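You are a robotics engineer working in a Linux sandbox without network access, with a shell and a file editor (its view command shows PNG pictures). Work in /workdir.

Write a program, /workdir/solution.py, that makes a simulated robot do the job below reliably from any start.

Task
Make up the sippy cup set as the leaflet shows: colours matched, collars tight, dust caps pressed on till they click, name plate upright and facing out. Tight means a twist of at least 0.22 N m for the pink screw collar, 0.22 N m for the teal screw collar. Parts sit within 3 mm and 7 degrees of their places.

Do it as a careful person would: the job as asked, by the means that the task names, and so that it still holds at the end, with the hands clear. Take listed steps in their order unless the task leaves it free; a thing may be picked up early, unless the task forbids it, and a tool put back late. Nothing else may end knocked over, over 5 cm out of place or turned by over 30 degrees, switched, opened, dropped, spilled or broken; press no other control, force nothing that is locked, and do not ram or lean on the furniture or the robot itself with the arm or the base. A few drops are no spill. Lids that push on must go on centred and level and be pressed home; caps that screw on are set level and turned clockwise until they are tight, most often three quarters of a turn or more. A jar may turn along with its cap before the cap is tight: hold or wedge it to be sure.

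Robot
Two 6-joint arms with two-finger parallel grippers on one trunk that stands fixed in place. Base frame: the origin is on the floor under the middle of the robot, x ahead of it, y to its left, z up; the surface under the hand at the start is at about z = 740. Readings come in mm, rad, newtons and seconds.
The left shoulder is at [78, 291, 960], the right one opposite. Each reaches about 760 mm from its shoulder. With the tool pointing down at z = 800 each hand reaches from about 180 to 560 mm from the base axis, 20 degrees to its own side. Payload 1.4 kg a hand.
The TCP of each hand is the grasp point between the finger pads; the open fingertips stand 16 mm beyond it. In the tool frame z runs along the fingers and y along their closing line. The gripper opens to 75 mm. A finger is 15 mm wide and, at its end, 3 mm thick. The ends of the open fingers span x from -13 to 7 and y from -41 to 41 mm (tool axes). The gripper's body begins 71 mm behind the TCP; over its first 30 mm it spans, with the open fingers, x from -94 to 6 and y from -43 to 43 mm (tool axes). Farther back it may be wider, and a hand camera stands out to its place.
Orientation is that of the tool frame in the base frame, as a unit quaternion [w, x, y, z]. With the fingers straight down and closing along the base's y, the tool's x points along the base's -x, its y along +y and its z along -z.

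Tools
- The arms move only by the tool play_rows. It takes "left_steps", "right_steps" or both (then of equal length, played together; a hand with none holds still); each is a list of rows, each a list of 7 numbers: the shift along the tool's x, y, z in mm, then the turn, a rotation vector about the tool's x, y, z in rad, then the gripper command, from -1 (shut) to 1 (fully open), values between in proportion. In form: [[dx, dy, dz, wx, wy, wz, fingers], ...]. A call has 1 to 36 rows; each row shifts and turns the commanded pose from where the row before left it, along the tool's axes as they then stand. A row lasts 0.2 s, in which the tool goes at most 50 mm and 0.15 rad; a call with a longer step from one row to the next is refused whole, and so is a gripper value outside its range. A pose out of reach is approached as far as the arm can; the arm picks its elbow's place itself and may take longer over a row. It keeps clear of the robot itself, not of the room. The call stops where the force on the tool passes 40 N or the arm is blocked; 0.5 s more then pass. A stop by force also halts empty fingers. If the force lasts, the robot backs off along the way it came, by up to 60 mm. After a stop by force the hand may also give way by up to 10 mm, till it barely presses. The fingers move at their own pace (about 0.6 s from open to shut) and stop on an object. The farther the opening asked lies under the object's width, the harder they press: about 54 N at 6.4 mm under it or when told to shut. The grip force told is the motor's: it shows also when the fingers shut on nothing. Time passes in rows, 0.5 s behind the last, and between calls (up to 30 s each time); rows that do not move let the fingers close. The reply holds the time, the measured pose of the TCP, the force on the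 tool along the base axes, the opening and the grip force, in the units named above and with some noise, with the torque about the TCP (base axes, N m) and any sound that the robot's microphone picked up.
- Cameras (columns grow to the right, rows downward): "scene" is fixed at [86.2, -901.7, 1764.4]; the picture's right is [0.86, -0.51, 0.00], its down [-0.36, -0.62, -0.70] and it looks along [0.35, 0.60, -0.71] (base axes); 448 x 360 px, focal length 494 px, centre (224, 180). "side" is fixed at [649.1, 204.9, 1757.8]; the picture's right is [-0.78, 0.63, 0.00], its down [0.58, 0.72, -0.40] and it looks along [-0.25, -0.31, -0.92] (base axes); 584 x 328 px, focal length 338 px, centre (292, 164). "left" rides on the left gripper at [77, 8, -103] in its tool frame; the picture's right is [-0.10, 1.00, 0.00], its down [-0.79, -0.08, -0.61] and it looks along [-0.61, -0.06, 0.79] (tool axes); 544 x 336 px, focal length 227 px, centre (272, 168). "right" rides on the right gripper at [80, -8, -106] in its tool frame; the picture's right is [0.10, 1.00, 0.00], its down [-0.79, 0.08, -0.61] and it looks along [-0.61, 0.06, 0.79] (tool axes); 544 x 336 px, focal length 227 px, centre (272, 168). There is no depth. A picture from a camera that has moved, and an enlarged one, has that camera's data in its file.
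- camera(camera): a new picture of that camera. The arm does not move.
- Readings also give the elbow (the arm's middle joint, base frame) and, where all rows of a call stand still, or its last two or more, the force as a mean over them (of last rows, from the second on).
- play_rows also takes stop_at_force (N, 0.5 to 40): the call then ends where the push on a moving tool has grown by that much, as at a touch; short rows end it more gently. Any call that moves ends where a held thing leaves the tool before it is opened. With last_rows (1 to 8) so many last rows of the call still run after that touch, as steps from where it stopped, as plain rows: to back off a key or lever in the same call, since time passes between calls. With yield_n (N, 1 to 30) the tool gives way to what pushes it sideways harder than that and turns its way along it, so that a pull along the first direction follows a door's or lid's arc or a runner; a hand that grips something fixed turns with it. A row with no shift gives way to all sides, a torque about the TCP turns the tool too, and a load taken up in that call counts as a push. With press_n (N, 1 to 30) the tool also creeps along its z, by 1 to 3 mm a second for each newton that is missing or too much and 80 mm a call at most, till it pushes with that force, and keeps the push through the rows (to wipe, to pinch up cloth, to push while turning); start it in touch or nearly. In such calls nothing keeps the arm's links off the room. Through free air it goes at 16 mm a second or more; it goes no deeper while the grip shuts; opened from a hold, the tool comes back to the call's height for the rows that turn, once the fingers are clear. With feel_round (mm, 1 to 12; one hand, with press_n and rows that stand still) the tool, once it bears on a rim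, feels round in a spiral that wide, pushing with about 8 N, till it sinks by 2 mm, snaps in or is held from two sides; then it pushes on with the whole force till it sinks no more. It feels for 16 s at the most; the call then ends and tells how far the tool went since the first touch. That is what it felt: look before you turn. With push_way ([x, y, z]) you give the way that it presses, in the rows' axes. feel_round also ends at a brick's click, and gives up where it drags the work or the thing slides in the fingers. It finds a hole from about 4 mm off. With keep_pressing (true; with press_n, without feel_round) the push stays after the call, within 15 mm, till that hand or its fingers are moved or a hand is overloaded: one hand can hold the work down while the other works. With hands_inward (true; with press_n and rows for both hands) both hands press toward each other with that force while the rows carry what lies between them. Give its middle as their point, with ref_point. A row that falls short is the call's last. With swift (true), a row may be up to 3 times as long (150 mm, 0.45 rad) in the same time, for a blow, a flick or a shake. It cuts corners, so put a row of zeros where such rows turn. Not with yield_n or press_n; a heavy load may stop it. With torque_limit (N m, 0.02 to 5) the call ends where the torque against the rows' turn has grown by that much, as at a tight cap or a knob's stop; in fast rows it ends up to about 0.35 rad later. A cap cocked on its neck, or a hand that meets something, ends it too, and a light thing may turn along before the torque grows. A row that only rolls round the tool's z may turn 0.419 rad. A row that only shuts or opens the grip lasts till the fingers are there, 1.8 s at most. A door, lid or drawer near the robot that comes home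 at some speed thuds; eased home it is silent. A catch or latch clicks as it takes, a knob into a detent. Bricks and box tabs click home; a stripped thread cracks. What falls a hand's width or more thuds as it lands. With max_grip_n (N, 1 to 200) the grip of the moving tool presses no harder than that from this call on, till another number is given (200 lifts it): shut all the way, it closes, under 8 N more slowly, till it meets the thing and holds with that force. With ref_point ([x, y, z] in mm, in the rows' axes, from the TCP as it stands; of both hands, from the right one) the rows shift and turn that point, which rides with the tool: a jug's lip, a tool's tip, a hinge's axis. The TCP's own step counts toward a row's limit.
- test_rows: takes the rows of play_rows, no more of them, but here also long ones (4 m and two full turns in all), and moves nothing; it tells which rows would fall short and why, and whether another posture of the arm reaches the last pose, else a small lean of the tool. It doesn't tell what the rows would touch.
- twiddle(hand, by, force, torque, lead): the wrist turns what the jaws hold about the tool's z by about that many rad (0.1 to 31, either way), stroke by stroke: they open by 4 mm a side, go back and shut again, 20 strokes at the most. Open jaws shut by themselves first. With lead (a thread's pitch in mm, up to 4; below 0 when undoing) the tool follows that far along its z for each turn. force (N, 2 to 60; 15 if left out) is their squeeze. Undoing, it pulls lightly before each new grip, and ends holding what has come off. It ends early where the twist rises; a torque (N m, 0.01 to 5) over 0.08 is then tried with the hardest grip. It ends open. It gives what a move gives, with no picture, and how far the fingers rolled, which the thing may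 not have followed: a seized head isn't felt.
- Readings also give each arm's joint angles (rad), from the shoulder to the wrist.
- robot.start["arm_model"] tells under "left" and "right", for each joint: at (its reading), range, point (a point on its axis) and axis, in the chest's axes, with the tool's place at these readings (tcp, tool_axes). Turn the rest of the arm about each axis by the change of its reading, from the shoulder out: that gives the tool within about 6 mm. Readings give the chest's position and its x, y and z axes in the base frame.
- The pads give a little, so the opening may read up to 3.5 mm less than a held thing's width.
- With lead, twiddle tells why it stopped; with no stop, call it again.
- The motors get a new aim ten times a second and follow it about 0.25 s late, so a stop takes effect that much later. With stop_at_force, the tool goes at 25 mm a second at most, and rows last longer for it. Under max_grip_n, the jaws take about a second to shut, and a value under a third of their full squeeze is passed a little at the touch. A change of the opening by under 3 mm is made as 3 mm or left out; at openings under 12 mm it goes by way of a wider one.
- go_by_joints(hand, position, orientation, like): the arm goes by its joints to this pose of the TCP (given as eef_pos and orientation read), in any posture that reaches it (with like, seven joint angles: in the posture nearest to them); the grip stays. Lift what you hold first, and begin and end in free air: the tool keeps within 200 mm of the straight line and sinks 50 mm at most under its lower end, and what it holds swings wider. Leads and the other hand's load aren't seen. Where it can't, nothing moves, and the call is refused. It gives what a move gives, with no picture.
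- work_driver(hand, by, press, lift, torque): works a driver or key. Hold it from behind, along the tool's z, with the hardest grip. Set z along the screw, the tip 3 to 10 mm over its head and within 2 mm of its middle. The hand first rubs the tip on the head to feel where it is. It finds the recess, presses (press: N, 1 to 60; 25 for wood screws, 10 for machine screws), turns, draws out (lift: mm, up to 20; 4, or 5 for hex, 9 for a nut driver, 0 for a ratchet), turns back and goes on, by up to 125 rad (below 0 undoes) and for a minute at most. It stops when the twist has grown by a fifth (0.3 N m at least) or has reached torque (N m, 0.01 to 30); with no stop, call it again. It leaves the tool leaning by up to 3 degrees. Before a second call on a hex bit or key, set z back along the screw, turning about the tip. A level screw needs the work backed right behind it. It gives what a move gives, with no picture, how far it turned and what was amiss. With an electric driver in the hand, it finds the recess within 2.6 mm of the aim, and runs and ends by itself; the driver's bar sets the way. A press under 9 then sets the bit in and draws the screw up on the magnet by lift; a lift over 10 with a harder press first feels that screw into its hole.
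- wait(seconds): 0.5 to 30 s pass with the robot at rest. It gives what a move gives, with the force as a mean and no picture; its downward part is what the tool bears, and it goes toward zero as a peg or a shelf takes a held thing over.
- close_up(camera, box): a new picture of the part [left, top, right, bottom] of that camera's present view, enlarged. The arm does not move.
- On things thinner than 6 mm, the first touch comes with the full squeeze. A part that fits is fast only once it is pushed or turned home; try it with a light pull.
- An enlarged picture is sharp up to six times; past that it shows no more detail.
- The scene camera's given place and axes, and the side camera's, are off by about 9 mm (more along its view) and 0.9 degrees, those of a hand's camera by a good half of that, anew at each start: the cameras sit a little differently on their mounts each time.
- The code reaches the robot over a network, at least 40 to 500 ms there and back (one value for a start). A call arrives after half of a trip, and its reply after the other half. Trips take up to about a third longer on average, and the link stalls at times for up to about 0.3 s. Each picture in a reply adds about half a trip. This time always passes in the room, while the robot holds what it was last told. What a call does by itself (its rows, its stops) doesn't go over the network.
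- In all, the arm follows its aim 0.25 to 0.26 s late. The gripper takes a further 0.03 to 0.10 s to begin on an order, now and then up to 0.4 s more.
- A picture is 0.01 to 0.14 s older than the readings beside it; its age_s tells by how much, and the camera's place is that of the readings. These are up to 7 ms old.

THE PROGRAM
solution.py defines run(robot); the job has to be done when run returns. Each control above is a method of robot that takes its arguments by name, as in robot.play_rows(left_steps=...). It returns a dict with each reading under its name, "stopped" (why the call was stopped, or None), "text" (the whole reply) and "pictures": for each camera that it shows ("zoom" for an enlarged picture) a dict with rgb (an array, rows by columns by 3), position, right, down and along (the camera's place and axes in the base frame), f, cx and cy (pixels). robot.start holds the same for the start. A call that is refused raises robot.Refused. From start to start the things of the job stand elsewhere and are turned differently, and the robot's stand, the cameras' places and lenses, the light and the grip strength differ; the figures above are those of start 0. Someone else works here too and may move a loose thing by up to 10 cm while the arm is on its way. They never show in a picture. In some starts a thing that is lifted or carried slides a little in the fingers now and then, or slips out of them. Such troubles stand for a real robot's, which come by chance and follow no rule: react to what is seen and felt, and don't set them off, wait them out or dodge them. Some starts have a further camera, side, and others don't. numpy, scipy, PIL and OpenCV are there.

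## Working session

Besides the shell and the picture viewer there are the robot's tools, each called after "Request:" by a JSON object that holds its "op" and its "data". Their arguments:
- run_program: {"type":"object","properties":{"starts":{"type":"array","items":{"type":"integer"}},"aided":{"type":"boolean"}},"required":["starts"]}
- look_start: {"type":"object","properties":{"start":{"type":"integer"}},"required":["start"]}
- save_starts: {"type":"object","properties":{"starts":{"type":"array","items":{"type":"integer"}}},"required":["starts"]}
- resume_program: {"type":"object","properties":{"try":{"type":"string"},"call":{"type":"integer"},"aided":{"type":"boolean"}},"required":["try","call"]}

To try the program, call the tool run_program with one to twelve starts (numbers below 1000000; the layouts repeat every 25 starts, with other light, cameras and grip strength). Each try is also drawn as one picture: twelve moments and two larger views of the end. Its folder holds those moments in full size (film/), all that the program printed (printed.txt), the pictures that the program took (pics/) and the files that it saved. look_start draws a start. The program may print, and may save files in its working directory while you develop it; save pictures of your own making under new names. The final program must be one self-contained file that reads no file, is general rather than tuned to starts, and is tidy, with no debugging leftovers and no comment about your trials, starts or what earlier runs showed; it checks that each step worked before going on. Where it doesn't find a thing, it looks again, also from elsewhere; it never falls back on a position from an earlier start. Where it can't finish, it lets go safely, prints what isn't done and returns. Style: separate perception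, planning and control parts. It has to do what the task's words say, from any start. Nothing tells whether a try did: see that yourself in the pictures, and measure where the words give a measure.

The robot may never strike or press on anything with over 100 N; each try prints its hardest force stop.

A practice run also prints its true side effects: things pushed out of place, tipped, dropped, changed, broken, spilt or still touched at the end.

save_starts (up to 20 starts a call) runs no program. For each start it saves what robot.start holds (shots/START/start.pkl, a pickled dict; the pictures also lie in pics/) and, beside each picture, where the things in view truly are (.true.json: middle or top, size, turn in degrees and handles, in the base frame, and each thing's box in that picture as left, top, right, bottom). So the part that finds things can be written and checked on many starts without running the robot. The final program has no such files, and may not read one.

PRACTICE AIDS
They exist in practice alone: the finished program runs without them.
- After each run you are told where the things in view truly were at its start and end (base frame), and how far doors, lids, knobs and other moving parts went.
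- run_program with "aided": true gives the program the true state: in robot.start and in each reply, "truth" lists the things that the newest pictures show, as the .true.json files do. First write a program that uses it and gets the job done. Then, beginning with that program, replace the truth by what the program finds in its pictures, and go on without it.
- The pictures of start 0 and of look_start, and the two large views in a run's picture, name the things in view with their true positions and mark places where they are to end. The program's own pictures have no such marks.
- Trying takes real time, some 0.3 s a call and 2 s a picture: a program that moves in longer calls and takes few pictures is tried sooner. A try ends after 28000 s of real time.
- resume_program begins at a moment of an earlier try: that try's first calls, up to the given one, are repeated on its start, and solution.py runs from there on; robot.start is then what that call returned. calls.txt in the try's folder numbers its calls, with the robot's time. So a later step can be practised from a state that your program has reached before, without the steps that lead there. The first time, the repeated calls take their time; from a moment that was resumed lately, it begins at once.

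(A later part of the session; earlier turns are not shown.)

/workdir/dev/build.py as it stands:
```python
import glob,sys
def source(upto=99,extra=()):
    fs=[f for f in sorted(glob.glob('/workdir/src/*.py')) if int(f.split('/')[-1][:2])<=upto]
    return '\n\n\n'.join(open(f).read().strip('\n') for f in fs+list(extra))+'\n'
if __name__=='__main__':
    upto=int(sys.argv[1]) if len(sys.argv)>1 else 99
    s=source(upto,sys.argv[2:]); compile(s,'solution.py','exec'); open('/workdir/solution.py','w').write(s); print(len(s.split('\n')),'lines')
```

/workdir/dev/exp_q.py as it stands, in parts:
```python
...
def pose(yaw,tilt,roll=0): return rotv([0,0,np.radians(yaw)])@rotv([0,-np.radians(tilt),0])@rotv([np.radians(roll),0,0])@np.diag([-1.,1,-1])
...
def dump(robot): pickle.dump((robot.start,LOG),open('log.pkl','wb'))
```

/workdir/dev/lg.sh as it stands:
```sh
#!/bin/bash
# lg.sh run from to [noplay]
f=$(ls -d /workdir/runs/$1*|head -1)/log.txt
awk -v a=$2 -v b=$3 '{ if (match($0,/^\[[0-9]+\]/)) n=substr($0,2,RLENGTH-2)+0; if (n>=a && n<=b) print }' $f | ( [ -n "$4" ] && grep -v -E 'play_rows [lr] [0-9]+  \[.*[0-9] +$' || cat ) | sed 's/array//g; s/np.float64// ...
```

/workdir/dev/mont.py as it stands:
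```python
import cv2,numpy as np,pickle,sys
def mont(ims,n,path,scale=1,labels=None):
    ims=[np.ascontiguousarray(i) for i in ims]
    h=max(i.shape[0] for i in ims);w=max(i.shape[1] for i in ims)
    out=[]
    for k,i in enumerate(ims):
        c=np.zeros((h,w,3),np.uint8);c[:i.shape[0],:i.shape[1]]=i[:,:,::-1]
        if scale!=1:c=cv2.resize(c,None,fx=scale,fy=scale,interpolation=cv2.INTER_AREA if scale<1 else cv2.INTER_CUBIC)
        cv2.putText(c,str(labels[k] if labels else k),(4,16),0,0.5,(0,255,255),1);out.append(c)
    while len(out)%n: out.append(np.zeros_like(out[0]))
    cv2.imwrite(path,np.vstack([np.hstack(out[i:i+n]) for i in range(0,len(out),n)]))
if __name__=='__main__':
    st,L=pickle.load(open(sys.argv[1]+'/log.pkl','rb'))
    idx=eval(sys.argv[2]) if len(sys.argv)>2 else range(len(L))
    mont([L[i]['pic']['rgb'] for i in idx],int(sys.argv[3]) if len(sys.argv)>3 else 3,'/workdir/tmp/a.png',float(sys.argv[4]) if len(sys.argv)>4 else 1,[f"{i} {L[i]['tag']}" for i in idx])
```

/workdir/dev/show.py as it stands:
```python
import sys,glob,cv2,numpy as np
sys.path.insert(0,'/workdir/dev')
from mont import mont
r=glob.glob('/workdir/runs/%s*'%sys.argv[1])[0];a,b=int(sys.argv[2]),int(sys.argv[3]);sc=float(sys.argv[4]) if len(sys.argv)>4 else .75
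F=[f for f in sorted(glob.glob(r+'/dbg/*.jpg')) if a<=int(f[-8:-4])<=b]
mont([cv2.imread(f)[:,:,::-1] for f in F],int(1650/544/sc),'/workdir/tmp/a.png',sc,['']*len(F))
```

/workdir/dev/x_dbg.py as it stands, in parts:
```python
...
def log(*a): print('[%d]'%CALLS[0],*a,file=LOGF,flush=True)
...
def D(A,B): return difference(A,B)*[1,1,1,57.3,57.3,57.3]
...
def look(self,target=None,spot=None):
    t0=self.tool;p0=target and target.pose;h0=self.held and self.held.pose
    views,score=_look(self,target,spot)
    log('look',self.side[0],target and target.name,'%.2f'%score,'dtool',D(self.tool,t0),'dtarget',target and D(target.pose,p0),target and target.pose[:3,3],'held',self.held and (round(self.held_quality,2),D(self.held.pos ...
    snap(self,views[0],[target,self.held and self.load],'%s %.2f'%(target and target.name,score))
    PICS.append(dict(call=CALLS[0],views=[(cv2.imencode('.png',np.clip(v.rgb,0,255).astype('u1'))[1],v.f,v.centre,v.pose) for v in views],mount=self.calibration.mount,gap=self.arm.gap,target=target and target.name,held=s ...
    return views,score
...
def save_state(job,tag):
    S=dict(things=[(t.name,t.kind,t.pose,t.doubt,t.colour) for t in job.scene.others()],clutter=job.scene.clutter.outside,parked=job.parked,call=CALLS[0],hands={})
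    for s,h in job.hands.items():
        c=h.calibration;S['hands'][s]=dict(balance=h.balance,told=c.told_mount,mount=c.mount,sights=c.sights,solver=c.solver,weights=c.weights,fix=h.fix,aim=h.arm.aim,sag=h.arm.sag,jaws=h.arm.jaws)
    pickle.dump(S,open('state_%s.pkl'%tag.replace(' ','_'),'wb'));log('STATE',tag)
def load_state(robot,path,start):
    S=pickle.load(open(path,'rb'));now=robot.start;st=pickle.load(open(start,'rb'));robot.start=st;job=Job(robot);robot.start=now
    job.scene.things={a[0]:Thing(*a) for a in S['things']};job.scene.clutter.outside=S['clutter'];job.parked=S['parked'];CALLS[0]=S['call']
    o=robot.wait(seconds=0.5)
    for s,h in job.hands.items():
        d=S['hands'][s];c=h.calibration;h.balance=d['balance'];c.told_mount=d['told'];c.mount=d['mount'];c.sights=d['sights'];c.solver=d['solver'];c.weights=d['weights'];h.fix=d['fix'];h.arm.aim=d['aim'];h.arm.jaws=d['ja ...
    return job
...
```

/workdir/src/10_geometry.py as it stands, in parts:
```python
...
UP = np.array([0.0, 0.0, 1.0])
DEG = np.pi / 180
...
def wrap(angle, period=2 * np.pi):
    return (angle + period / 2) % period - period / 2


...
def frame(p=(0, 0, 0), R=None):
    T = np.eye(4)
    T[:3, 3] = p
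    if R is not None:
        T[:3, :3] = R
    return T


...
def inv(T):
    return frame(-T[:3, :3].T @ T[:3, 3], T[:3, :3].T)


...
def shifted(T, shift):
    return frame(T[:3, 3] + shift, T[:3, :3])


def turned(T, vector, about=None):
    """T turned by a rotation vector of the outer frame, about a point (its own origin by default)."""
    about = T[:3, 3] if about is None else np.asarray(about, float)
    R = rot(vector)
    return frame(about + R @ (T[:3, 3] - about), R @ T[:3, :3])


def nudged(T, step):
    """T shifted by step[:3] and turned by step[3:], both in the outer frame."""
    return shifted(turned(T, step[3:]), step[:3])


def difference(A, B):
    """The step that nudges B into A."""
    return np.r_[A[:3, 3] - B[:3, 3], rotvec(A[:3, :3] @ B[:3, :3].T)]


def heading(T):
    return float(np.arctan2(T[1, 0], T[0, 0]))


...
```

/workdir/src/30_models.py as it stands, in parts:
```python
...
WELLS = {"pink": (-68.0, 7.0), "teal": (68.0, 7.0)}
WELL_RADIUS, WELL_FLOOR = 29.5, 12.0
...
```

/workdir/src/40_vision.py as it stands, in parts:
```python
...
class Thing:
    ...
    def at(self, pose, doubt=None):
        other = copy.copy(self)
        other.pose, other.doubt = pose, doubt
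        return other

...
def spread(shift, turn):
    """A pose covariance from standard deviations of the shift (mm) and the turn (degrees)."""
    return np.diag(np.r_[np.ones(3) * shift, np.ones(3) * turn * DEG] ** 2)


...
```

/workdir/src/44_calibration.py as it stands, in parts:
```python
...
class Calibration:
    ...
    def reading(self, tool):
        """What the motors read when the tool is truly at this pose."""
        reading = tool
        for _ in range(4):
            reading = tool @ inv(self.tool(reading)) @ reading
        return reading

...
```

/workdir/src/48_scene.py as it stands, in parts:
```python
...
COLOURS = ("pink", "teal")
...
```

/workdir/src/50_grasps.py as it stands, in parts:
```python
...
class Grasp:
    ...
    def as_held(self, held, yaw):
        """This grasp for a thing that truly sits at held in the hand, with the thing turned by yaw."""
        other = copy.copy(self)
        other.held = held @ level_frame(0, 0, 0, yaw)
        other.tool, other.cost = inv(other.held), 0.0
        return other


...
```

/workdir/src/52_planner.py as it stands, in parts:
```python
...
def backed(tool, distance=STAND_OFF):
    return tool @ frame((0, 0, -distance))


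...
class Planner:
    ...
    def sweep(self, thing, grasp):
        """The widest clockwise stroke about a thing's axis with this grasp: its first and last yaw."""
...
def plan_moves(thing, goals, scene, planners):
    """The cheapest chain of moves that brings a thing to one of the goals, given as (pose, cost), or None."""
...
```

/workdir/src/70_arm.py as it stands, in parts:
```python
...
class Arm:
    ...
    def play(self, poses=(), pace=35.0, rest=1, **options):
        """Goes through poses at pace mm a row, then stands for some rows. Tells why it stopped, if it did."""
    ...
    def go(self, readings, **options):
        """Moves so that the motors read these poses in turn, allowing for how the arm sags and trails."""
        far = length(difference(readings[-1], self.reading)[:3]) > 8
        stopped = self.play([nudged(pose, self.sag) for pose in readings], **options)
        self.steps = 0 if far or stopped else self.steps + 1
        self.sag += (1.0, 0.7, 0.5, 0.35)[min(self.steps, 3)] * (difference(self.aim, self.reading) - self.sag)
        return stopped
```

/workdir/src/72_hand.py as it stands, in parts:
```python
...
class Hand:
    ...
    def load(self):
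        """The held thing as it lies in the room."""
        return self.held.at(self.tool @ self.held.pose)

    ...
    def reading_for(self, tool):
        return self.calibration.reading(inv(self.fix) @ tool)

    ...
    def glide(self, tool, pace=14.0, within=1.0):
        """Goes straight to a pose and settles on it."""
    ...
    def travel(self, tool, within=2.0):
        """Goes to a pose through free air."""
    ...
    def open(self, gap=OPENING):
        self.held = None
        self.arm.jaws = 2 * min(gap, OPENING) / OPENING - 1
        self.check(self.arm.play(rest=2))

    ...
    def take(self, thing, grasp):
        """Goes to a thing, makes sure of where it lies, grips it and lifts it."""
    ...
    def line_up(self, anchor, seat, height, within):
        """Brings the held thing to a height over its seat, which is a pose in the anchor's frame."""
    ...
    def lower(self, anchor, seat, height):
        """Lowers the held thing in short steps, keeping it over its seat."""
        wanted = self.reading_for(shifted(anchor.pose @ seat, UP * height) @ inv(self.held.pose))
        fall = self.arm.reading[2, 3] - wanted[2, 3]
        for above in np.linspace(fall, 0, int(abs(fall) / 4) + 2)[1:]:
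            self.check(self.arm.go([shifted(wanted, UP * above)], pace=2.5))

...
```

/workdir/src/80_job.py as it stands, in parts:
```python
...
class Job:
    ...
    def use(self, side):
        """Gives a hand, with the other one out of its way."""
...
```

View /workdir/start0/pics/000_scene.png

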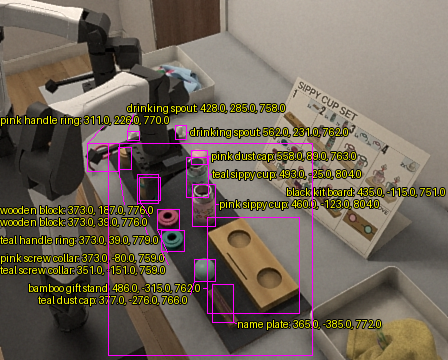

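```bash
cd /workdir && dev/lg.sh 015_start0 175 256 noplay; python3 dev/show.py 015_start0 176 256 0.6
```

```text
[175] look r teal ring 0.50 dtool [-0.3 -1 -0.3 -0 0.2 -0.1] dtarget [0.5 -1.1 0.6 -0.4 0.3 -0.5] [492.8 -379.3 802.6] held None
[175] STATE teal ring
[175] > take 'right' 'pink ring' 122 35 12 [313.5 232.5 743.5] 6
[176] > travel 'right' [317.2 196.8 843.8]
[179] look r pink ring 0.62 dtool [-2 1.8 1.5 0.2 0.2 0.1] dtarget [-0.1 -0.2 0.6 -0.2 0.5 -0.2] [313.4 232.3 744.1] held None
[185] look r pink ring 0.56 dtool [-0.6 -0.2 0.2 0 0 0.1] dtarget [0.3 -0.2 0.6 0.1 0 0.2] [313.7 232.1 744.7] held None
[188] r 3 {'max_grip_n': 18} [308 232.9 813.3] F [-2 -3.5 0.1] M [0.05 -0.07 -0.01] gap 56.1 14.3 
[191] look r None 0.00 dtool [0.3 -0.9 -0.3 -0.1 -0.1 -0.1] dtarget None None held 0.15 [9.5 5.3 -1.5 -8.3 18.8 6.7]
[191] > travel 'right' [473.7 -247.2 895 ]
[193] > line_up 32 1.5
[195] look r pink cup 0.54 dtool [-1.6 0.2 -0.7 -0.1 -0.2 0 ] dtarget [-0.7 -1 0.5 -0.1 -0.6 -0.8] [492 -243.7 761.6] held 0.19 [0.2 -0  -0.8 -0.2 -0.6 0.3]
[195] > lower 27 'miss' [0.7 -0.7 -3.3 -0.8 -0.2 -0.7]
[196] > line_up 27 0.8
[198] look r pink cup 0.57 dtool [0.3 -2.1 0.4 0.1 0.1 -0.3] dtarget [0.5 0.2 0.5 0.3 -0.4 -0.3] [492.5 -243.5 762.1] held 0.21 [0.2 0.1 -0.7 0.2 -0.3 0.5]
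[207] look r pink cup 0.58 dtool [-0.1 -0.1 -0.7 -0.1 -0 -0 ] dtarget [-0.2 -0.1 -0 -0.1 0.1 -0 ] [492.3 -243.6 762.1] held 0.22 [0.3 0.1 -0.5 0.1 0.1 0.2]
[211] look r pink cup 0.58 dtool [0.1 0.2 -0 0 0.1 0 ] dtarget [-0.1 -0.1 -0.1 -0 0.1 0.1] [492.2 -243.6 762 ] held 0.23 [0.2 -0.1 -0.3 0.3 0  0.2]
[211] > lower 5.0 'miss' [0.3 0.5 -21.9 -0.1 0  0.7]
[219] look r pink cup 0.49 dtool [1.4 0.7 3.9 -0 -0.4 0.3] dtarget [-1.2 1.2 0.4 0 3.8 -0 ] [491 -242.4 762.4] held 0.26 [-5.5 5.9 -5.6 -4.3 -0.8 2.6]
[219] > let_go 'miss' [-8.4 -7  -26.8 -4.2 5.7 -2.9]
[225] look r pink ring 0.15 dtool [-1.2 0.9 -2.2 -0 0.3 -0.3] dtarget [0 0 0 0 0 0.] [493.3 -242.6 802.8] held None
[225] ! let_go the pink ring is not where it was set down
[225] > travel 'right' [230. -430. 1000.]
[226] > travel 'left' [305. 250. 980.]
[228] > travel 'left' [305. 430. 980.]
[230] > travel 'left' [440. 420. 975.]
[232] > travel 'left' [440. 250. 975.]
[234] > travel 'left' [430. 70. 975.]
[236] > travel 'left' [305. 70. 980.]
[238] > travel 'left' [230. 430. 1000.]
[239] > travel 'right' [305. -250. 980.]
[241] > travel 'right' [305. -430. 980.]
[243] > travel 'right' [440. -420. 975.]
[245] > travel 'right' [440. -250. 975.]
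[247] > travel 'right' [430. -70. 975.]
[249] > travel 'right' [305. -70. 980.]
[251] find stand True [485.6 -310.2 749.2] 0
[251] find block 1 True [372.6 192.5 748.9] 0
[251] find block 2 True [372.6 44 748.9] 0
[251] find pink cup True [491.9 -240.3 764.4] 1
[251] find teal cup True [489.4 -376.3 763.5] 0
[251] find pink ring False [493.3 -242.6 802.8] 2
[251] find teal ring True [491.4 -376.6 804 ] 1
[251] find pink collar True [372.8 -75.2 749.1] 0
[251] find teal collar True [350.7 -146.2 749.2] 0
[251] find pink cap True [554 94 747.6] 15
[251] find teal cap True [376.7 -271.2 749.1] 0
[251] find spout 1 True [428.1 290.8 740.1] 0
[251] find spout 2 True [555 236 748.8] 16
[251] find plate True [364.8 -380.3 749 ] 0
[251] > take 'right' 'pink ring' 130 28 0 [493.3 -242.6 802.8] 2
[252] > travel 'right' [475.4 -261.2 908.1]
[256] look r pink ring 0.13 dtool [0.1 -1.7 -0.2 0 -0.1 -0.3] dtarget [0 0 0 0 0 0.] [493.3 -242.6 802.8] held None
[256] find pink ring False [493.3 -242.6 802.8] 2
[256] ! take the pink ring is not where it was
[256] > travel 'right' [230. -430. 1000.]
```

View /workdir/tmp/a.png

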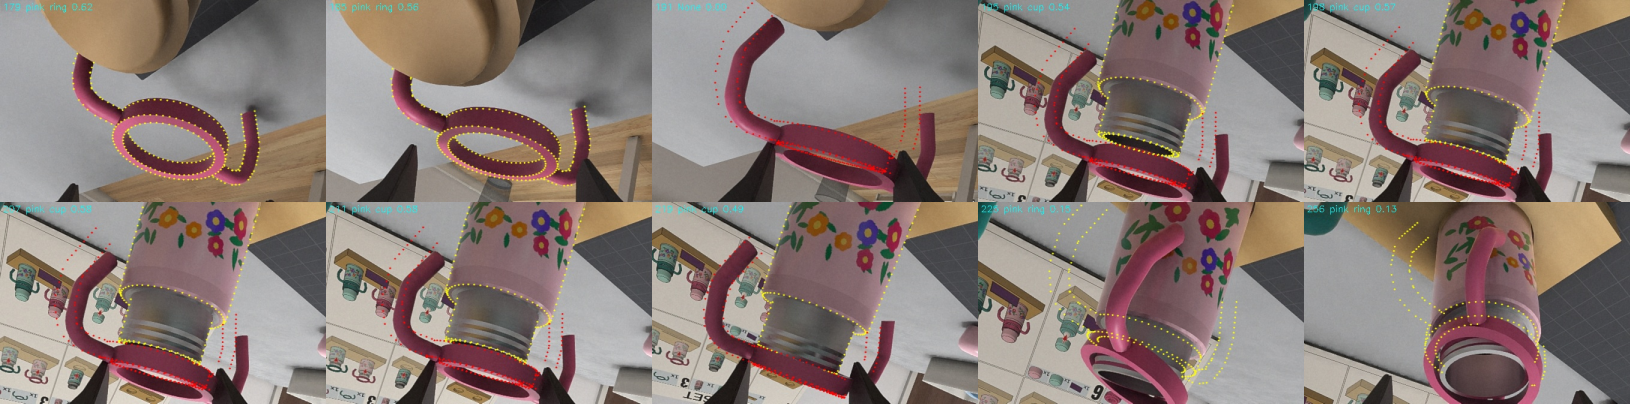

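```bash
cd /workdir && ls -la --time-style=full-iso runs/015_start0/start.pkl runs/015_start32/start.pkl runs/015_start0/looks.pkl runs/015_start32/looks.pkl | cut -c30-; dev/lg.sh 015_start32 313 470 noplay | grep -v -E 'travel|find (stand|block|pink|teal|plate)'; python3 dev/show.py 015_start32 314 470 0.5
```

```text
7600 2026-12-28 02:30:03.928219415 +0000 runs/015_start0/looks.pkl
0248 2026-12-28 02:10:43.133062394 +0000 runs/015_start0/start.pkl
5841 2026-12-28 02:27:02.632211768 +0000 runs/015_start32/looks.pkl
0257 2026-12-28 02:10:43.400170466 +0000 runs/015_start32/start.pkl
[313] look r pink ring 0.52 dtool [-0.1 0.8 -0 -0.1 0.1 0.1] dtarget [-0.9 -0.5 0.4 -0.5 0.7 -2.9] [497.9 -254.4 802.7] held None
[313] STATE pink ring
[314] > take 'left' 'spout 1' 11.6 28 0 [582.7 197.9 742.5] 3
[323] look l spout 1 0.62 dtool [0.6 -1.3 -0.7 0.1 -0 -0.1] dtarget [-0.5 0.3 0.5 -0 1.4 0 ] [582.3 198.2 743 ] held None
[328] look l spout 1 0.60 dtool [0.7 0.4 0.5 0 -0 -0 ] dtarget [0.1 -0.1 -0.2 -0.1 0.1 0 ] [582.3 198.2 742.8] held None
[332] l 3 {'max_grip_n': 10} [564.7 204.9 773.8] F [1.3 0.3 0.1] M [-0.02 -0.06 -0.01] gap 22.3 6.2 
[335] look l None 0.00 dtool [0 0.9 -0.6 -0 0 0.1] dtarget None None held 0.41 [-2.2 -0  -0.9 -1  -0.4 -1.5]
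[337] > line_up 20 1.5
[339] look l None 0.00 dtool [-0.1 0.4 0.5 0.1 0.3 -0 ] dtarget None None held 0.62 [0.2 -0  -0.6 0.1 -0.1 -0.1]
[339] > lower 9 'miss' [0.8 -0.7 -10.4 0.2 -0.3 0.2]
[342] > line_up 9 2.0
[344] look l None 0.00 dtool [-0.1 -0.3 0.2 -0.1 -0 0 ] dtarget None None held 0.65 [0. 0. -0. -0. 0. 0.]
[344] > lower 1.0 'miss' [1.2 -0.2 -8.4 0.2 0  0.3]
[347] > let_go 'miss' [0.3 -0.1 -1.6 -0.1 -0  0.2]
[351] look l spout 1 0.64 dtool [-1.2 -1.1 -1 0.2 0.2 -0.3] dtarget [0.1 0.6 1.1 -0.1 -0 -0 ] [457.7 -19.7 750.1] held None
[352] > take 'right' 'spout 1' 11.6 28 0 [457.7 -19.7 750.1] 0
[357] look r spout 1 0.67 dtool [0.2 0.1 0.2 -0.1 -0.1 -0.1] dtarget [-0 -1.5 -0.1 0.5 0.1 -0.1] [457.7 -21.3 750 ] held None
[363] look r spout 1 0.67 dtool [0 -0.5 -1 0.1 0 -0.1] dtarget [0 -0 -0.1 -0.2 -0.1 -0 ] [457.7 -21.3 750 ] held None
[368] r 3 {'max_grip_n': 10} [441.8 -12 783.6] F [-4.3 -2 1 ] M [-0.05 -0.07 -0.02] gap 22.3 6.6 
[371] look r None 0.00 dtool [-0.8 0.7 0 0 0 0.1] dtarget None None held 0.53 [0.4 0.2 0.1 -0.1 0  0.1]
[373] > line_up 20 1.5
[375] look r teal cup 0.39 dtool [0 -1.7 0.2 0.1 0.1 -0.2] dtarget [3.1 -0 0.3 1.3 -1.8 -0 ] [497.6 -390.2 761.7] held 0.61 [-0.2 0  0.5 -0  0.1 0 ]
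[380] look r teal cup 0.40 dtool [0.1 1 -0.1 -0 -0 0.1] dtarget [1.9 3 1 2.3 -1.3 -0 ] [499.6 -387.2 762.7] held 0.62 [0  -0  -0.1 0.1 -0.1 -0.1]
[384] look r teal cup 0.35 dtool [-0.1 -0.1 0 -0 0.1 0 ] dtarget [0.1 0.1 0.4 0.3 -0.2 -0 ] [499.7 -387.1 763.1] held 0.63 [0  -0  0.1 0.1 0.1 -0.1]
[384] > lower 9 'miss' [-1.3 -0.4 -9.8 0.5 -0.1 -0.1]
[387] > line_up 9 0.8
[389] look r teal cup 0.36 dtool [0.2 -0.4 0.3 0 -0.1 -0.1] dtarget [0.3 0.5 -0.3 0.3 -0.1 0 ] [500 -386.5 762.8] held 0.61 [0  -0  -0.1 -0  -0  0 ]
[398] look r teal cup 0.36 dtool [-0.1 0.1 -0.2 -0.1 0.1 0.1] dtarget [-0 0.1 -0.1 0 -0 0 ] [499.9 -386.4 762.6] held 0.63 [-0. 0. 0. -0. 0. 0.]
[407] look r teal cup 0.38 dtool [-0 -0.4 -0.2 0 0 -0.2] dtarget [2.1 0.1 0.4 -0.7 -0.8 -0.1] [502 -386.3 763 ] held 0.62 [0.1 0  -0.2 -0.1 0.1 0 ]
[412] look r teal cup 0.33 dtool [-0 -0.5 0 -0 -0 0 ] dtarget [0.6 0.7 -0.3 0.7 -0.5 0 ] [502.6 -385.6 762.7] held 0.63 [-0.1 -0  0.1 0  -0.2 -0 ]
[419] > lower 0.7 'miss' [-0.3 0.7 -9.1 0.1 0.1 0 ]
[424] look r teal cup 0.35 dtool [0.1 0.6 1 0.2 -0 0.1] dtarget [-0.2 -0.3 0.3 -0.4 0.1 -0 ] [502.4 -385.9 763 ] held 0.57 [2  0.1 -1.7 0.8 7.9 1.8]
[424] > let_go 'miss' [0.7 -0.2 -4  4.1 -5.6 1.7]
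[428] look r spout 1 0.30 dtool [-0.2 0.4 -0.4 -0.1 -0.1 -0.1] dtarget [0.7 -0.2 0 -0.4 1.9 0.1] [494.7 -393.1 866.8] held None
[428] STATE spout 1
[429] > take 'left' 'spout 2' 11.6 28 0 [589.9 262.1 740.1] 0
[435] look l spout 2 0.23 dtool [0.5 -1.5 0.1 0 0.1 -0.1] dtarget [0 0 0 0 0 0.] [589.9 262.1 740.1] held None
[435] find spout 2 False [589.9 262.1 740.1] 0
[435] ! take the spout 2 is not where it was
[460] find spout 1 True [495.9 -390.2 865.8] 2
[460] find spout 2 True [589.8 262.1 740.1] 0
[461] > take 'left' 'spout 2' 11.6 28 0 [589.8 262.1 740.1] 0
[466] look l spout 2 0.22 dtool [0.1 -0.2 -0.5 0 0.1 -0 ] dtarget [0 0 0 0 0 0.] [589.8 262.1 740.1] held None
[466] find spout 2 False [589.8 262.1 740.1] 0
[466] ! take the spout 2 is not where it was
```

View /workdir/tmp/a.png

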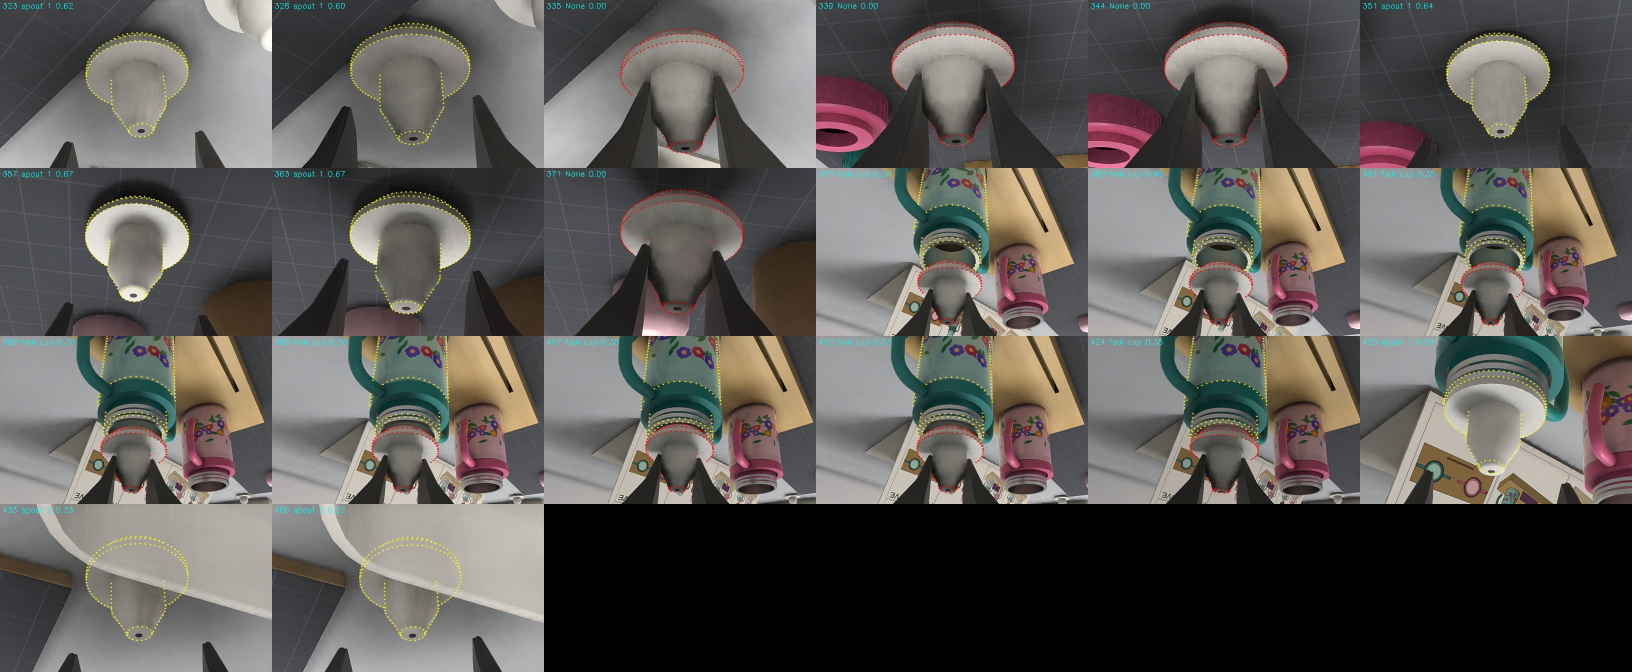

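```bash
cd /workdir && python3 - <<'E'
import json
for t in json.load(open('shots/0/pics/000_scene.true.json')) if isinstance(json.load(open('shots/0/pics/000_scene.true.json')),list) else json.load(open('shots/0/pics/000_scene.true.json')).items():
    if 'teal' in str(t): print(t)
E
sed -n 485,489p runs/015_start0/calls.txt; tail -5 runs/015_start0/printed.txt | cut -c1-300
cat > dev/x_2.py <<'E'
def truth(*names):
    for n in names:
        t=TRUTH.get(n)
        if t: log('  TRUE',n,{k:v for k,v in t.items() if k not in('name','box')})
def main(robot):
    R='/workdir/runs/015_start0/'
    job=load_state(robot,R+'state_spout_1.pkl',R+'start.pkl');sc=job.scene;stand=sc.things['stand']
    for c in COLOURS:
        cup=sc.things[c+' cup'];cup.pose=stand.pose@frame((*WELLS[c],WELL_FLOOR));cup.doubt=spread((1,1,.2),(.1,.1,1))
    thing=sc.things['teal collar'];cup,pose=job.seat('collar','teal')
    moves=plan_moves(thing,[(pose,0)],sc,job.planners);move=moves[0];hand=job.use(move.side)
    hand.take(thing,move.grasp)
    g=hand.grasp.as_held(hand.held.pose,0);tools=hand.planner.sweep(hand.held.at(pose),g);log('sweep',len(tools)*5)
    first=tools[2];hand.held.pose=inv(first)@pose
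    seat=inv(cup.pose)@pose
    hand.travel(shifted(pose,UP*46)@inv(hand.held.pose))
    hand.line_up(cup,seat,46,1.5);hand.lower(cup,seat,17);hand.line_up(cup,seat,17,.7)
    truth('teal screw collar','teal sippy cup','teal handle ring')
    for h in (12,9,6,3,0,-3):
        hand.lower(cup,seat,h);log('H',h,'load',D(hand.load.pose,cup.pose@seat),'sag',hand.arm.sag[:3])
    hand.look(cup,pose[:3,3]);truth('teal screw collar','teal sippy cup','teal handle ring')
    save_state(job,'on');pickle.dump((hand.held.pose,hand.grasp.family,tools),open('held.pkl','wb'))
    arm=hand.arm
    for n in range(5):
        arm.jaws=-1.;arm.play(rest=2,max_grip_n=45)
        axis=hand.load.pose[:3,3].copy();start=hand.tool
        for part in range(3):
            t0=hand.tool;r0=hand.reading_for(t0)
            P=[turned(t0,-UP*a*DEG,axis) for a in range(4,41,4)]
            down=-UP@arm.reading[:3,:3]
            off=difference(arm.aim,r0)
            stopped=arm.play([nudged(hand.reading_for(p),off) for p in P],rest=1,press_n=12,push_way=[float(v) for v in down],torque_limit=0.3,)
            log('stroke',n,part,stopped,'turned',D(hand.tool,t0),'text',arm.reply['text'][:0])
            hand.look(cup,pose[:3,3]);truth('teal screw collar','teal sippy cup','teal handle ring')
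            if stopped: break
        held=hand.held;load=hand.load;hand.open(75)
        back=turned(hand.tool,UP*wrap(heading(start)-heading(hand.tool)),axis)
        t0=hand.tool;tot=wrap(heading(start)-heading(t0))
        arm.go([hand.reading_for(turned(t0,UP*a,axis)) for a in np.linspace(0,tot,8)[1:]])
        target=frame(np.r_[cup.pose[:2,3],load.pose[2,3]],pose[:3,:3])@inv(held.pose)
        target=turned(target,UP*wrap(heading(start)-heading(target)),cup.pose[:3,3])
        hand.glide(target,within=.8)
        hand.held=held;hand.held.pose=inv(hand.tool)@frame(np.r_[cup.pose[:2,3],load.pose[2,3]],pose[:3,:3])
    hand.open(75);hand.glide(backed(hand.tool),within=3);hand.look(cup,pose[:3,3]);truth('teal screw collar','teal sippy cup','teal handle ring')
E
python3 dev/build.py 99 dev/x_dbg.py dev/x_2.py
```

```text
('things', [{'name': 'bamboo gift stand', 'centre': [486.0, -315.0, 762.0], 'size': [250.0, 105.0, 26.0], 'yaw': -90.0, 'tilt': 0, 'foot_top_z': [749.0, 775.0], 'box': [207, 217, 299, 313]}, {'name': 'pink sippy cup', 'centre': [460.0, -123.0, 804.0], 'size': [58.0, 58.0, 110.0], 'yaw': -122.0, 'tilt': 0, 'foot_top_z': [749.0, 859.0], 'box': [192, 184, 215, 226]}, {'name': 'pink handle ring', 'centre': [311.0, 226.0, 770.0], 'size': [114.0, 58.0, 54.0], 'yaw': 11.0, 'tilt': 6, 'foot_top_z': [738.0, 803.0], 'box': [87, 143, 119, 171]}, {'name': 'drinking spout', 'centre': [428.0, 285.0, 758.0], 'size': [44.0, 44.0, 36.0], 'yaw': 126.0, 'tilt': 0, 'foot_top_z': [740.0, 776.0], 'box': [127, 131, 139, 140]}, {'name': 'teal sippy cup', 'centre': [493.0, -25.0, 804.0], 'size': [58.0, 58.0, 110.0], 'yaw': -90.0, 'tilt': 0, 'foot_top_z': [749.0, 859.0], 'box': [186, 157, 208, 197]}, {'name': 'teal handle ring', 'centre': [373.0, 39.0, 779.0], 'size': [114.0,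 58.0, 54.0], 'yaw': -90.0, 'tilt': 0, 'foot_top_z': [752.0, 806.0], 'box': [137, 174, 158, 203]}, {'name': 'drinking spout', 'centre': [562.0, 231.0, 762.0], 'size': [44.0, 44.0, 36.0], 'yaw': -21.0, 'tilt': 18, 'foot_top_z': [736.0, 788.0], 'box': [175, 125, 186, 139]}, {'name': 'name plate', 'centre': [365.0, -385.0, 772.0], 'size': [90.0, 3.0, 46.0], 'yaw': -90.0, 'tilt': 0, 'foot_top_z': [749.0, 795.0], 'box': [212, 284, 233, 322]}, {'name': 'pink screw collar', 'centre': [373.0, -80.0, 759.0], 'size': [56.0, 56.0, 21.0], 'yaw': 90.0, 'tilt': 0, 'foot_top_z': [749.0, 770.0], 'box': [157, 209, 179, 229]}, {'name': 'pink dust cap', 'centre': [558.0, 89.0, 763.0], 'size': [48.0, 48.0, 34.0], 'yaw': 143.0, 'tilt': 16, 'foot_top_z': [737.0, 789.0], 'box': [191, 150, 207, 164]}, {'name': 'teal screw collar', 'centre': [351.0, -151.0, 759.0], 'size': [56.0, 56.0, 21.0], 'yaw': 4.0, 'tilt': 0, 'foot_top_z': [749.0, 770.0], 'box': [161, 230, 184, 251]}, {'name': 'teal dust cap', 'centre': [377.0, -276.0, 766.0], 'size': [48.0, 48.0, 34.0], 'yaw': 78.0, 'tilt': 0, 'foot_top_z': [749.0, 783.0], 'box': [194, 259, 215, 281]}, {'name': 'wooden block', 'centre': [373.0, 187.0, 776.0], 'size': [54.0, 54.0, 54.0], 'yaw': -90.0, 'tilt': 0, 'foot_top_z': [749.0, 803.0], 'box': [118, 147, 131, 169]}, {'name': 'wooden block', 'centre': [373.0, 39.0, 776.0], 'size': [54.0, 54.0, 54.0], 'yaw': -90.0, 'tilt': 0, 'foot_top_z': [749.0, 803.0], 'box': [139, 177, 160, 200]}, {'name': 'black kit board', 'centre': [435.0, -115.0, 751.0], 'size': [740.0, 220.0, 23.0], 'yaw': -90.0, 'tilt': 0, 'foot_top_z': [740.0, 763.0], 'box': [108, 143, 312, 355]}])
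485 729.9 s play_rows
486 730.0 s camera
487 730.3 s close_up
488 736.1 s play_rows
489 737.2 s play_rows
the spout 2 is not where it was
the spout 2 is not where it was
the spout 2 is not where it was set down
the spout 2 is not where it was set down
spout 2 False
1967 lines
```

Request:
{"op": "resume_program", "data": {"try": "015_start0", "call": 487, "aided": true}}

```text
start 0: the program ran to its end; ended at 923 s after 151 calls; force stops 0; side effects: none; picture: runs/016_start0/film.png
truly, at the start (base frame, mm): bamboo gift stand middle [486.0, -315.0, 762.0], turned -90.0 degrees; pink sippy cup middle [460.0, -123.0, 804.0], turned -122.0 degrees; pink handle ring middle [311.0, 226.0, 770.0], turned 11.0 degrees; drinking spout middle [428.0, 285.0, 758.0], turned 126.0 degrees; teal sippy cup middle [493.0, -25.0, 804.0], turned -90.0 degrees; teal handle ring middle [373.0, 39.0, 779.0], turned -90.0 degrees; drinking spout middle [562.0, 231.0, 762.0], turned -21.0 degrees; name plate middle [365.0, -385.0, 772.0], turned -90.0 degrees; pink screw collar middle [373.0, -80.0, 759.0], turned 90.0 degrees; pink dust cap middle [558.0, 89.0, 763.0], turned 143.0 degrees; teal screw collar middle [351.0, -151.0, 759.0], turned 4.0 degrees; teal dust cap middle [377.0, -276.0, 766.0], turned 78.0 degrees; wooden block middle [373.0, 187.0, 776.0], turned -90.0 degrees; wooden block middle [373.0, 39.0, 776.0], turned -90.0 degrees; black kit board middle [435.0, -115.0, 751.0], turned -90.0 degrees
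truly, at the end (base frame, mm): bamboo gift stand middle [489.0, -315.0, 762.0], turned -90.0 degrees; pink sippy cup middle [497.0, -247.0, 816.0], turned -152.0 degrees; pink handle ring middle [497.0, -241.0, 847.0], turned -129.0 degrees; drinking spout middle [726.0, -414.0, 769.0], turned -132.0 degrees; teal sippy cup middle [677.0, -369.0, 769.0], turned 48.0 degrees; teal handle ring middle [686.0, -381.0, 769.0], turned -128.0 degrees; drinking spout middle [563.0, 231.0, 762.0], turned -21.0 degrees; name plate middle [366.0, -385.0, 772.0], turned -90.0 degrees; pink screw collar middle [374.0, -80.0, 759.0], turned 90.0 degrees; pink dust cap middle [560.0, 89.0, 763.0], turned 143.0 degrees; teal screw collar middle [718.0, -406.0, 769.0], turned -132.0 degrees; teal dust cap middle [378.0, -276.0, 766.0], turned 78.0 degrees; t-shirt basket middle [623.0, -670.0, 775.0], turned -90.0 degrees; black kit board middle [436.0, -115.0, 751.0], turned -90.0 degrees; yellow t-shirt middle [621.0, -681.0, 778.0], its own corners (two of the hem, then the upper outer ends) [[525.0, -713.0, 747.0], [617.0, -716.0, 745.0], [690.0, -753.0, 748.0], [587.0, -586.0, 745.0]], the middle of its top edge [716.0, -641.0, 755.0], 23% lying open; wooden block middle [373.0, 187.0, 776.0], turned -90.0 degrees
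```

```bash
cd /workdir && W=260 dev/lg.sh 016_start0 487 700 | grep -v -E 'TRUE teal (sippy|handle)' | sed "s/'size': [^]]*\]//; s/'foot_top_z'.*//; s/'push_way': [^]]*\]//" | head -90; python3 dev/show.py 016_start0 500 570 0.5
```

```text
[488] wait r 0 {'seconds': 0.5} [470.7 -411.2 939.2] F [0.8 0 -2.5] M [-0.06 0.0 -0.04] gap 43.3 0.0 
[488] > take 'right' 'teal collar' 2.5 28 0 [350.7 -146.2 749.2] 0
[489] r 2 [471.2 -410.9 940.9] F [-2.6 2.5 -0.3] M [-0.04 0.03 -0.05] gap 75.0 0.0 
[489] > travel 'right' [345.3 -174.4 813.3]
[490] r 18 [344.8 -170.1 817.7] F [2 0.4 0.6] M [0.01 -0.01 0.04] gap 75.0 0.1 
[491] r 2 [346.2 -172.7 814.3] F [-0.3 0.6 1.3] M [-0.02 0.05 0.0] gap 75.0 0.0 
[493] look r teal collar 0.65 dtool [-1.5 1.1 -0.5 0.1 -0.1 0 ] dtarget [0.1 -0.4 0.1 0.3 -0.2 -0.3] [350.8 -146.6 749.3] held None
[494] r 4 [350.5 -156.9 785.8] F [-0.8 -0.9 2.4] M [0.04 0.05 0.06] gap 75.0 0.0 
[495] r 2 [349.3 -157 783.1] F [-0.6 -0.8 2.5] M [-0.03 0.02 0.03] gap 75.0 0.0 
[497] look r teal collar 0.67 dtool [0.3 -0.7 -0.3 -0.1 -0 -0.1] dtarget [-0 0.1 -0.1 -0 -0 1.4] [350.7 -146.4 749.2] held None
[498] r 3 [349.5 -150.4 769.7] F [-2.8 -1.1 1.2] M [-0.06 0.01 -0.03] gap 75.0 0.1 
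[499] r 2 [350.2 -149.7 770 ] F [-1.2 -0.4 -1 ] M [-0.02 -0.01 -0.02] gap 75.0 0.1 
[500] r 2 [351.6 -148.9 770.7] F [-0.4 0.3 -1.2] M [-0.03 -0.02 -0.02] gap 75.0 0.0 
[501] r 2 [351.2 -149.2 770.9] F [1.4 0.4 0.1] M [-0.05 -0.01 0.02] gap 75.0 0.0 
[502] r 3 {'max_grip_n': 25} [350.8 -148.3 771.3] F [-0.2 0.2 0.1] M [0.01 -0.05 0.01] gap 53.7 21.1 
[503] r 5 [350.4 -149.7 816 ] F [-0.5 1.1 -2.3] M [0.01 -0.01 0.02] gap 53.7 21.1 
[505] look r None 0.00 dtool [-0.8 -0 -0.3 -0 0 0.1] dtarget None None held 0.72 [0.9 0.2 -0.4 -0  0.3 0 ]
[505] sweep 185
[505] > travel 'right' [491  -382  927.1]
[506] r 20 [494.8 -383.3 925.7] F [6.6 -1.9 1.2] M [0.0 0.03 0.04] gap 53.7 21.5 
[507] r 2 [493.1 -386.9 929.3] F [-0.8 1.3 -2.2] M [-0.06 0.01 -0.02] gap 53.7 20.7 
[507] > line_up 46 1.5
[509] look r teal cup 0.35 dtool [1.4 1.3 -1.3 -0 0.4 0 ] dtarget [0.9 -0.1 0 0 0 -0 ] [493.4 -378.3 761.4] held 0.77 [-0  0.2 0  -0.2 0.1 0.1]
[509] > lower 17 'miss' [0.1 -1.3 -28.1 0.1 -0.4 0.1]
[510] r 3 [493 -390.2 929.3] F [-4.8 2.2 -1.7] M [-0.05 0.01 -0.07] gap 53.7 20.7 
[511] r 4 [493.4 -389.5 926.7] F [-0.5 0.9 1 ] M [-0.04 0.03 -0.03] gap 53.7 21.1 
[512] r 4 [492.8 -389.7 920.4] F [-0.3 0 1.2] M [-0.05 0.01 -0.03] gap 53.7 21.1 
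[513] r 4 [491.9 -388.6 913 ] F [4.4 -1.6 0.6] M [-0.06 0.04 -0.01] gap 53.7 21.2 
[514] r 2 [493.4 -388.3 911.9] F [-5.1 2.3 -1.1] M [-0.06 0.02 0.01] gap 53.7 21.4 
[515] r 3 [494.1 -388.2 909.4] F [0 -0.2 1.9] M [-0.06 0.03 0.02] gap 53.7 21.3 
[516] r 3 [493.6 -388.7 906.1] F [-0.4 0.1 2.1] M [-0.05 0.05 0.03] gap 53.7 20.7 
[517] r 3 [494.2 -388.5 902.4] F [-0.6 -0.3 2.5] M [-0.04 0.03 0.03] gap 53.7 20.5 
[517] > line_up 17 0.7
[519] look r teal cup 0.33 dtool [0.6 -1.4 1.1 -0.2 -0 -0.1] dtarget [0.5 -0.1 -0 0 0 0 ] [493.9 -378.3 761.4] held 0.7 [-0.1 -0.1 0  0.1 -0.1 -0.1]
[520] r 2 [493.7 -387.8 900.4] F [-0.6 -0.6 1.9] M [-0.02 0.02 0.03] gap 53.7 20.7 
[521] r 2 [493.4 -386 899.1] F [-1.9 1.5 -0.5] M [0.02 0.04 0.01] gap 53.7 21.5 
[522] r 2 [493.5 -385.9 899.2] F [0 0.2 0.3] M [0.05 -0.01 0.01] gap 53.7 21.4 
[523] r 2 [493.5 -385.9 899.2] F [-1.7 0.3 0.2] M [-0.01 0.01 0.02] gap 53.7 20.9 
[524] r 2 [493.8 -386 899.6] F [-8 3.4 -1.7] M [0.01 -0.02 0.03] gap 53.7 20.9 
[525] r 2 [494.2 -386.3 900.1] F [-6 2.9 -0.2] M [0.06 -0.01 0.01] gap 53.7 21.8 
[526] r 2 [493.6 -387.1 899.8] F [-2.3 -0.1 -0.7] M [-0.01 -0.04 -0.01] gap 53.7 20.7 
[528] look r teal cup 0.31 dtool [-0.2 0.3 1.9 -0.2 -0.2 0.2] dtarget [0.2 -1.2 -0.1 0.1 0 0 ] [494.2 -379.5 761.3] held 0.7 [-0  -0  0.1 0  0  -0 ]
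[529] r 2 [494.2 -388.5 898.3] F [-5.8 2.8 -1.3] M [-0.01 -0.02 -0.01] gap 53.7 20.3 
[530] r 2 [494.2 -388.6 897.9] F [-4.8 2.3 -0.8] M [0.02 -0.03 -0.05] gap 53.7 21.4 
[531] r 2 [493.4 -388.4 897.3] F [2.2 0 0.2] M [0.01 0.02 -0.01] gap 53.7 21.3 
[532] r 2 [493.3 -388.6 897.5] F [-2.6 0.8 -1.1] M [-0.02 0.02 0.01] gap 53.7 21.2 
[534] look r teal cup 0.35 dtool [0.3 0.6 0.2 0 -0 -0 ] dtarget [0 -0.3 -0.1 0 -0 0 ] [494.2 -379.8 761.2] held 0.7 [0  0  -0.1 -0.1 -0  0 ]
[535] r 2 [493.3 -388.8 897.5] F [-0.6 0.7 0.5] M [-0.01 -0.01 -0.02] gap 53.7 20.5 
[536] r 2 [493.2 -388.8 897.5] F [-0.6 0.6 -0.1] M [-0.05 -0.01 -0.04] gap 53.7 21.3 
[537] r 2 [493.4 -389.5 897.3] F [3.3 -1.2 1.2] M [0.01 0.02 -0.05] gap 53.7 20.8 
[539] look r teal cup 0.34 dtool [-0 -0.2 -0.3 -0 0 0.1] dtarget [0.1 -0 -0.1 0 -0 0 ] [494.3 -379.8 761.2] held 0.68 [-0  0  -0  -0.1 -0  0 ]
[539] TRUE teal screw collar {'centre': [492.0 -384.0 885.0]  'yaw': -6.0 'tilt': 0 
[539] > lower 12 'miss' [0.2 0  -4.3 -0  -0.1 -0.2]
[540] r 2 [492.8 -389.1 894.8] F [1.8 -0.8 1.4] M [0.0 0.06 -0.01] gap 53.7 21.4 
[541] r 2 [493 -389.1 893.9] F [2 -1 1.3] M [0.0 0.01 -0.01] gap 53.7 21.5 
[541] H 12 load [-0.6 0.3 13 0 0.1 0.2] sag [0.5 -2 -1.4]
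[541] > lower 9 'miss' [0.6 -0.3 -4  -0  -0.1 -0.2]
[542] r 3 [493.4 -390.5 891.1] F [4.1 -1 0.7] M [0.03 0.04 0.0] gap 53.7 21.2 
[542] H 9 load [-0.1 -1.1 10.1 -0.1 -0 -0.2] sag [0.5 -1.6 -1.9]
[542] > lower 6 'miss' [0.1 1.1 -4.1 0.1 0  0.2]
[543] r 2 [493.1 -389.5 889.4] F [0.4 0.1 -0.6] M [0.04 -0.02 0.01] gap 53.7 20.9 
[544] r 2 [493.3 -390.3 888.7] F [-5.3 2.2 2.2] M [-0.04 0.08 -0.03] gap 53.7 21.1 
[544] H 6 load [-0.3 -0.8 7.8 0.1 0.1 -0.2] sag [0.8 -1.3 -2.6]
[544] > lower 3 'miss' [0.3 0.8 -4.8 -0.1 -0.1 0.2]
[545] r 2 [493.5 -388.9 888.1] F [-2.9 1.4 4.8] M [-0.09 0.17 0.02] gap 53.7 21.6 
[546] r 3 [493.4 -388 887.5] F [-1.9 0.7 8.6] M [-0.02 0.3 0.02] gap 53.7 20.8 
[546] H 3 load [-0.1 1.6 6.5 0.5 -0.2 -0.1] sag [0.9 -2 -4.5]
[546] > lower 0 'miss' [0.1 -1.6 -6.5 -0.5 0.2 0.1]
[547] r 2 [493.3 -388.3 887.4] F [3.1 -1.7 10.4] M [-0.03 0.38 -0.01] gap 53.7 20.9 
[548] r 3 [494 -387.1 886 ] F [-4.7 0 14.3] M [0.03 0.39 0.04] gap 53.7 20.8 
[548] H 0 load [0.5 2.6 5 0.7 -0.4 -0 ] sag [0.9 -3.2 -7.4]
[548] > lower -3 'miss' [-0.5 -2.6 -8  -0.7 0.4 0 ]
[549] r 2 [494.1 -387.1 886.1] F [-6 -0.1 12.7] M [0.06 0.35 0.03] gap 53.7 21.3 
[550] r 3 [494 -387.2 885.3] F [-2.4 -0.8 17.4] M [0.04 0.4 0.01] gap 53.7 21.1 
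[551] r 3 [494.1 -387.4 884.3] F [-0.7 -2.1 22.7] M [0.05 0.36 -0.04] gap 53.7 20.6 
[551] H -3 load [0.6 2.4 3.3 1 -0.4 -0.3] sag [0.4 -5.6 -12.2]
[553] look r teal cup 0.32 dtool [0.5 -0.6 2.1 0.5 -0.2 -0.4] dtarget [0.5 0.9 -0 -0 0 -0 ] [494.8 -379 761.2] held 0.58 [0.1 0.1 -0.8 -0.6 1.8 0.3]
[553] TRUE teal screw collar {'centre': [494.0 -383.0 877.0]  'yaw': -7.0 'tilt': 0 
[553] STATE on
[554] r 2 {'max_grip_n': 45} [494.5 -387.3 884.3] F [-4.5 -1 21.6] M [0.02 0.32 -0.02] gap 53.5 41.6 
[555] r 11 {'press_n': 12  'torque_limit': 0.3} [494.2 -386.4 887.2] F [-1.3 -1.8 14.5] M [0.2 0.17 0.08] gap 53.5 41.2 
[555] stroke 0 0 None turned [-2.6 1.2 -1.1 -0.4 0.1 -39 ] text 
[557] look r teal cup 0.32 dtool [-0.5 0.3 1.3 0.2 -0.4 0.1] dtarget [-0.7 0.2 0 -0 0 -0 ] [494.1 -378.8 761.2] held 0.56 [0.1 -0  -0  0.1 0.1 -0.1]
[557] TRUE teal screw collar {'centre': [496.0 -382.0 877.0]  'yaw': -46.0 'tilt': 1 
[558] r 11 {'press_n': 12  'torque_limit': 0.3} [494.1 -384.8 887 ] F [-3.7 1.4 11.7] M [0.26 0.19 0.1] gap 53.5 42.0 
[558] stroke 0 1 None turned [-0.9 3 -0.8 -0.9 0 -39.8] text 
[560] look r teal cup 0.41 dtool [0.5 0.2 0.2 0.4 -0.3 0.2] dtarget [0.1 0.3 0 -0 0 -0 ] [494.2 -378.4 761.2] held 0.56 [0  -0  0.1 -0  0.1 0 ]
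[560] TRUE teal screw collar {'centre': [497.0 -382.0 877.0]  'yaw': -85.0 'tilt': 1 
[561] r 11 {'press_n': 12  'torque_limit': 0.3} [495.1 -382.8 885.1] F [-8.5 2.3 12.4] M [0.35 0.01 0.08] gap 53.5 41.7 
[561] stroke 0 2 None turned [1.4 2.1 -1.2 -0.6 -0.2 -39.5] text 
```

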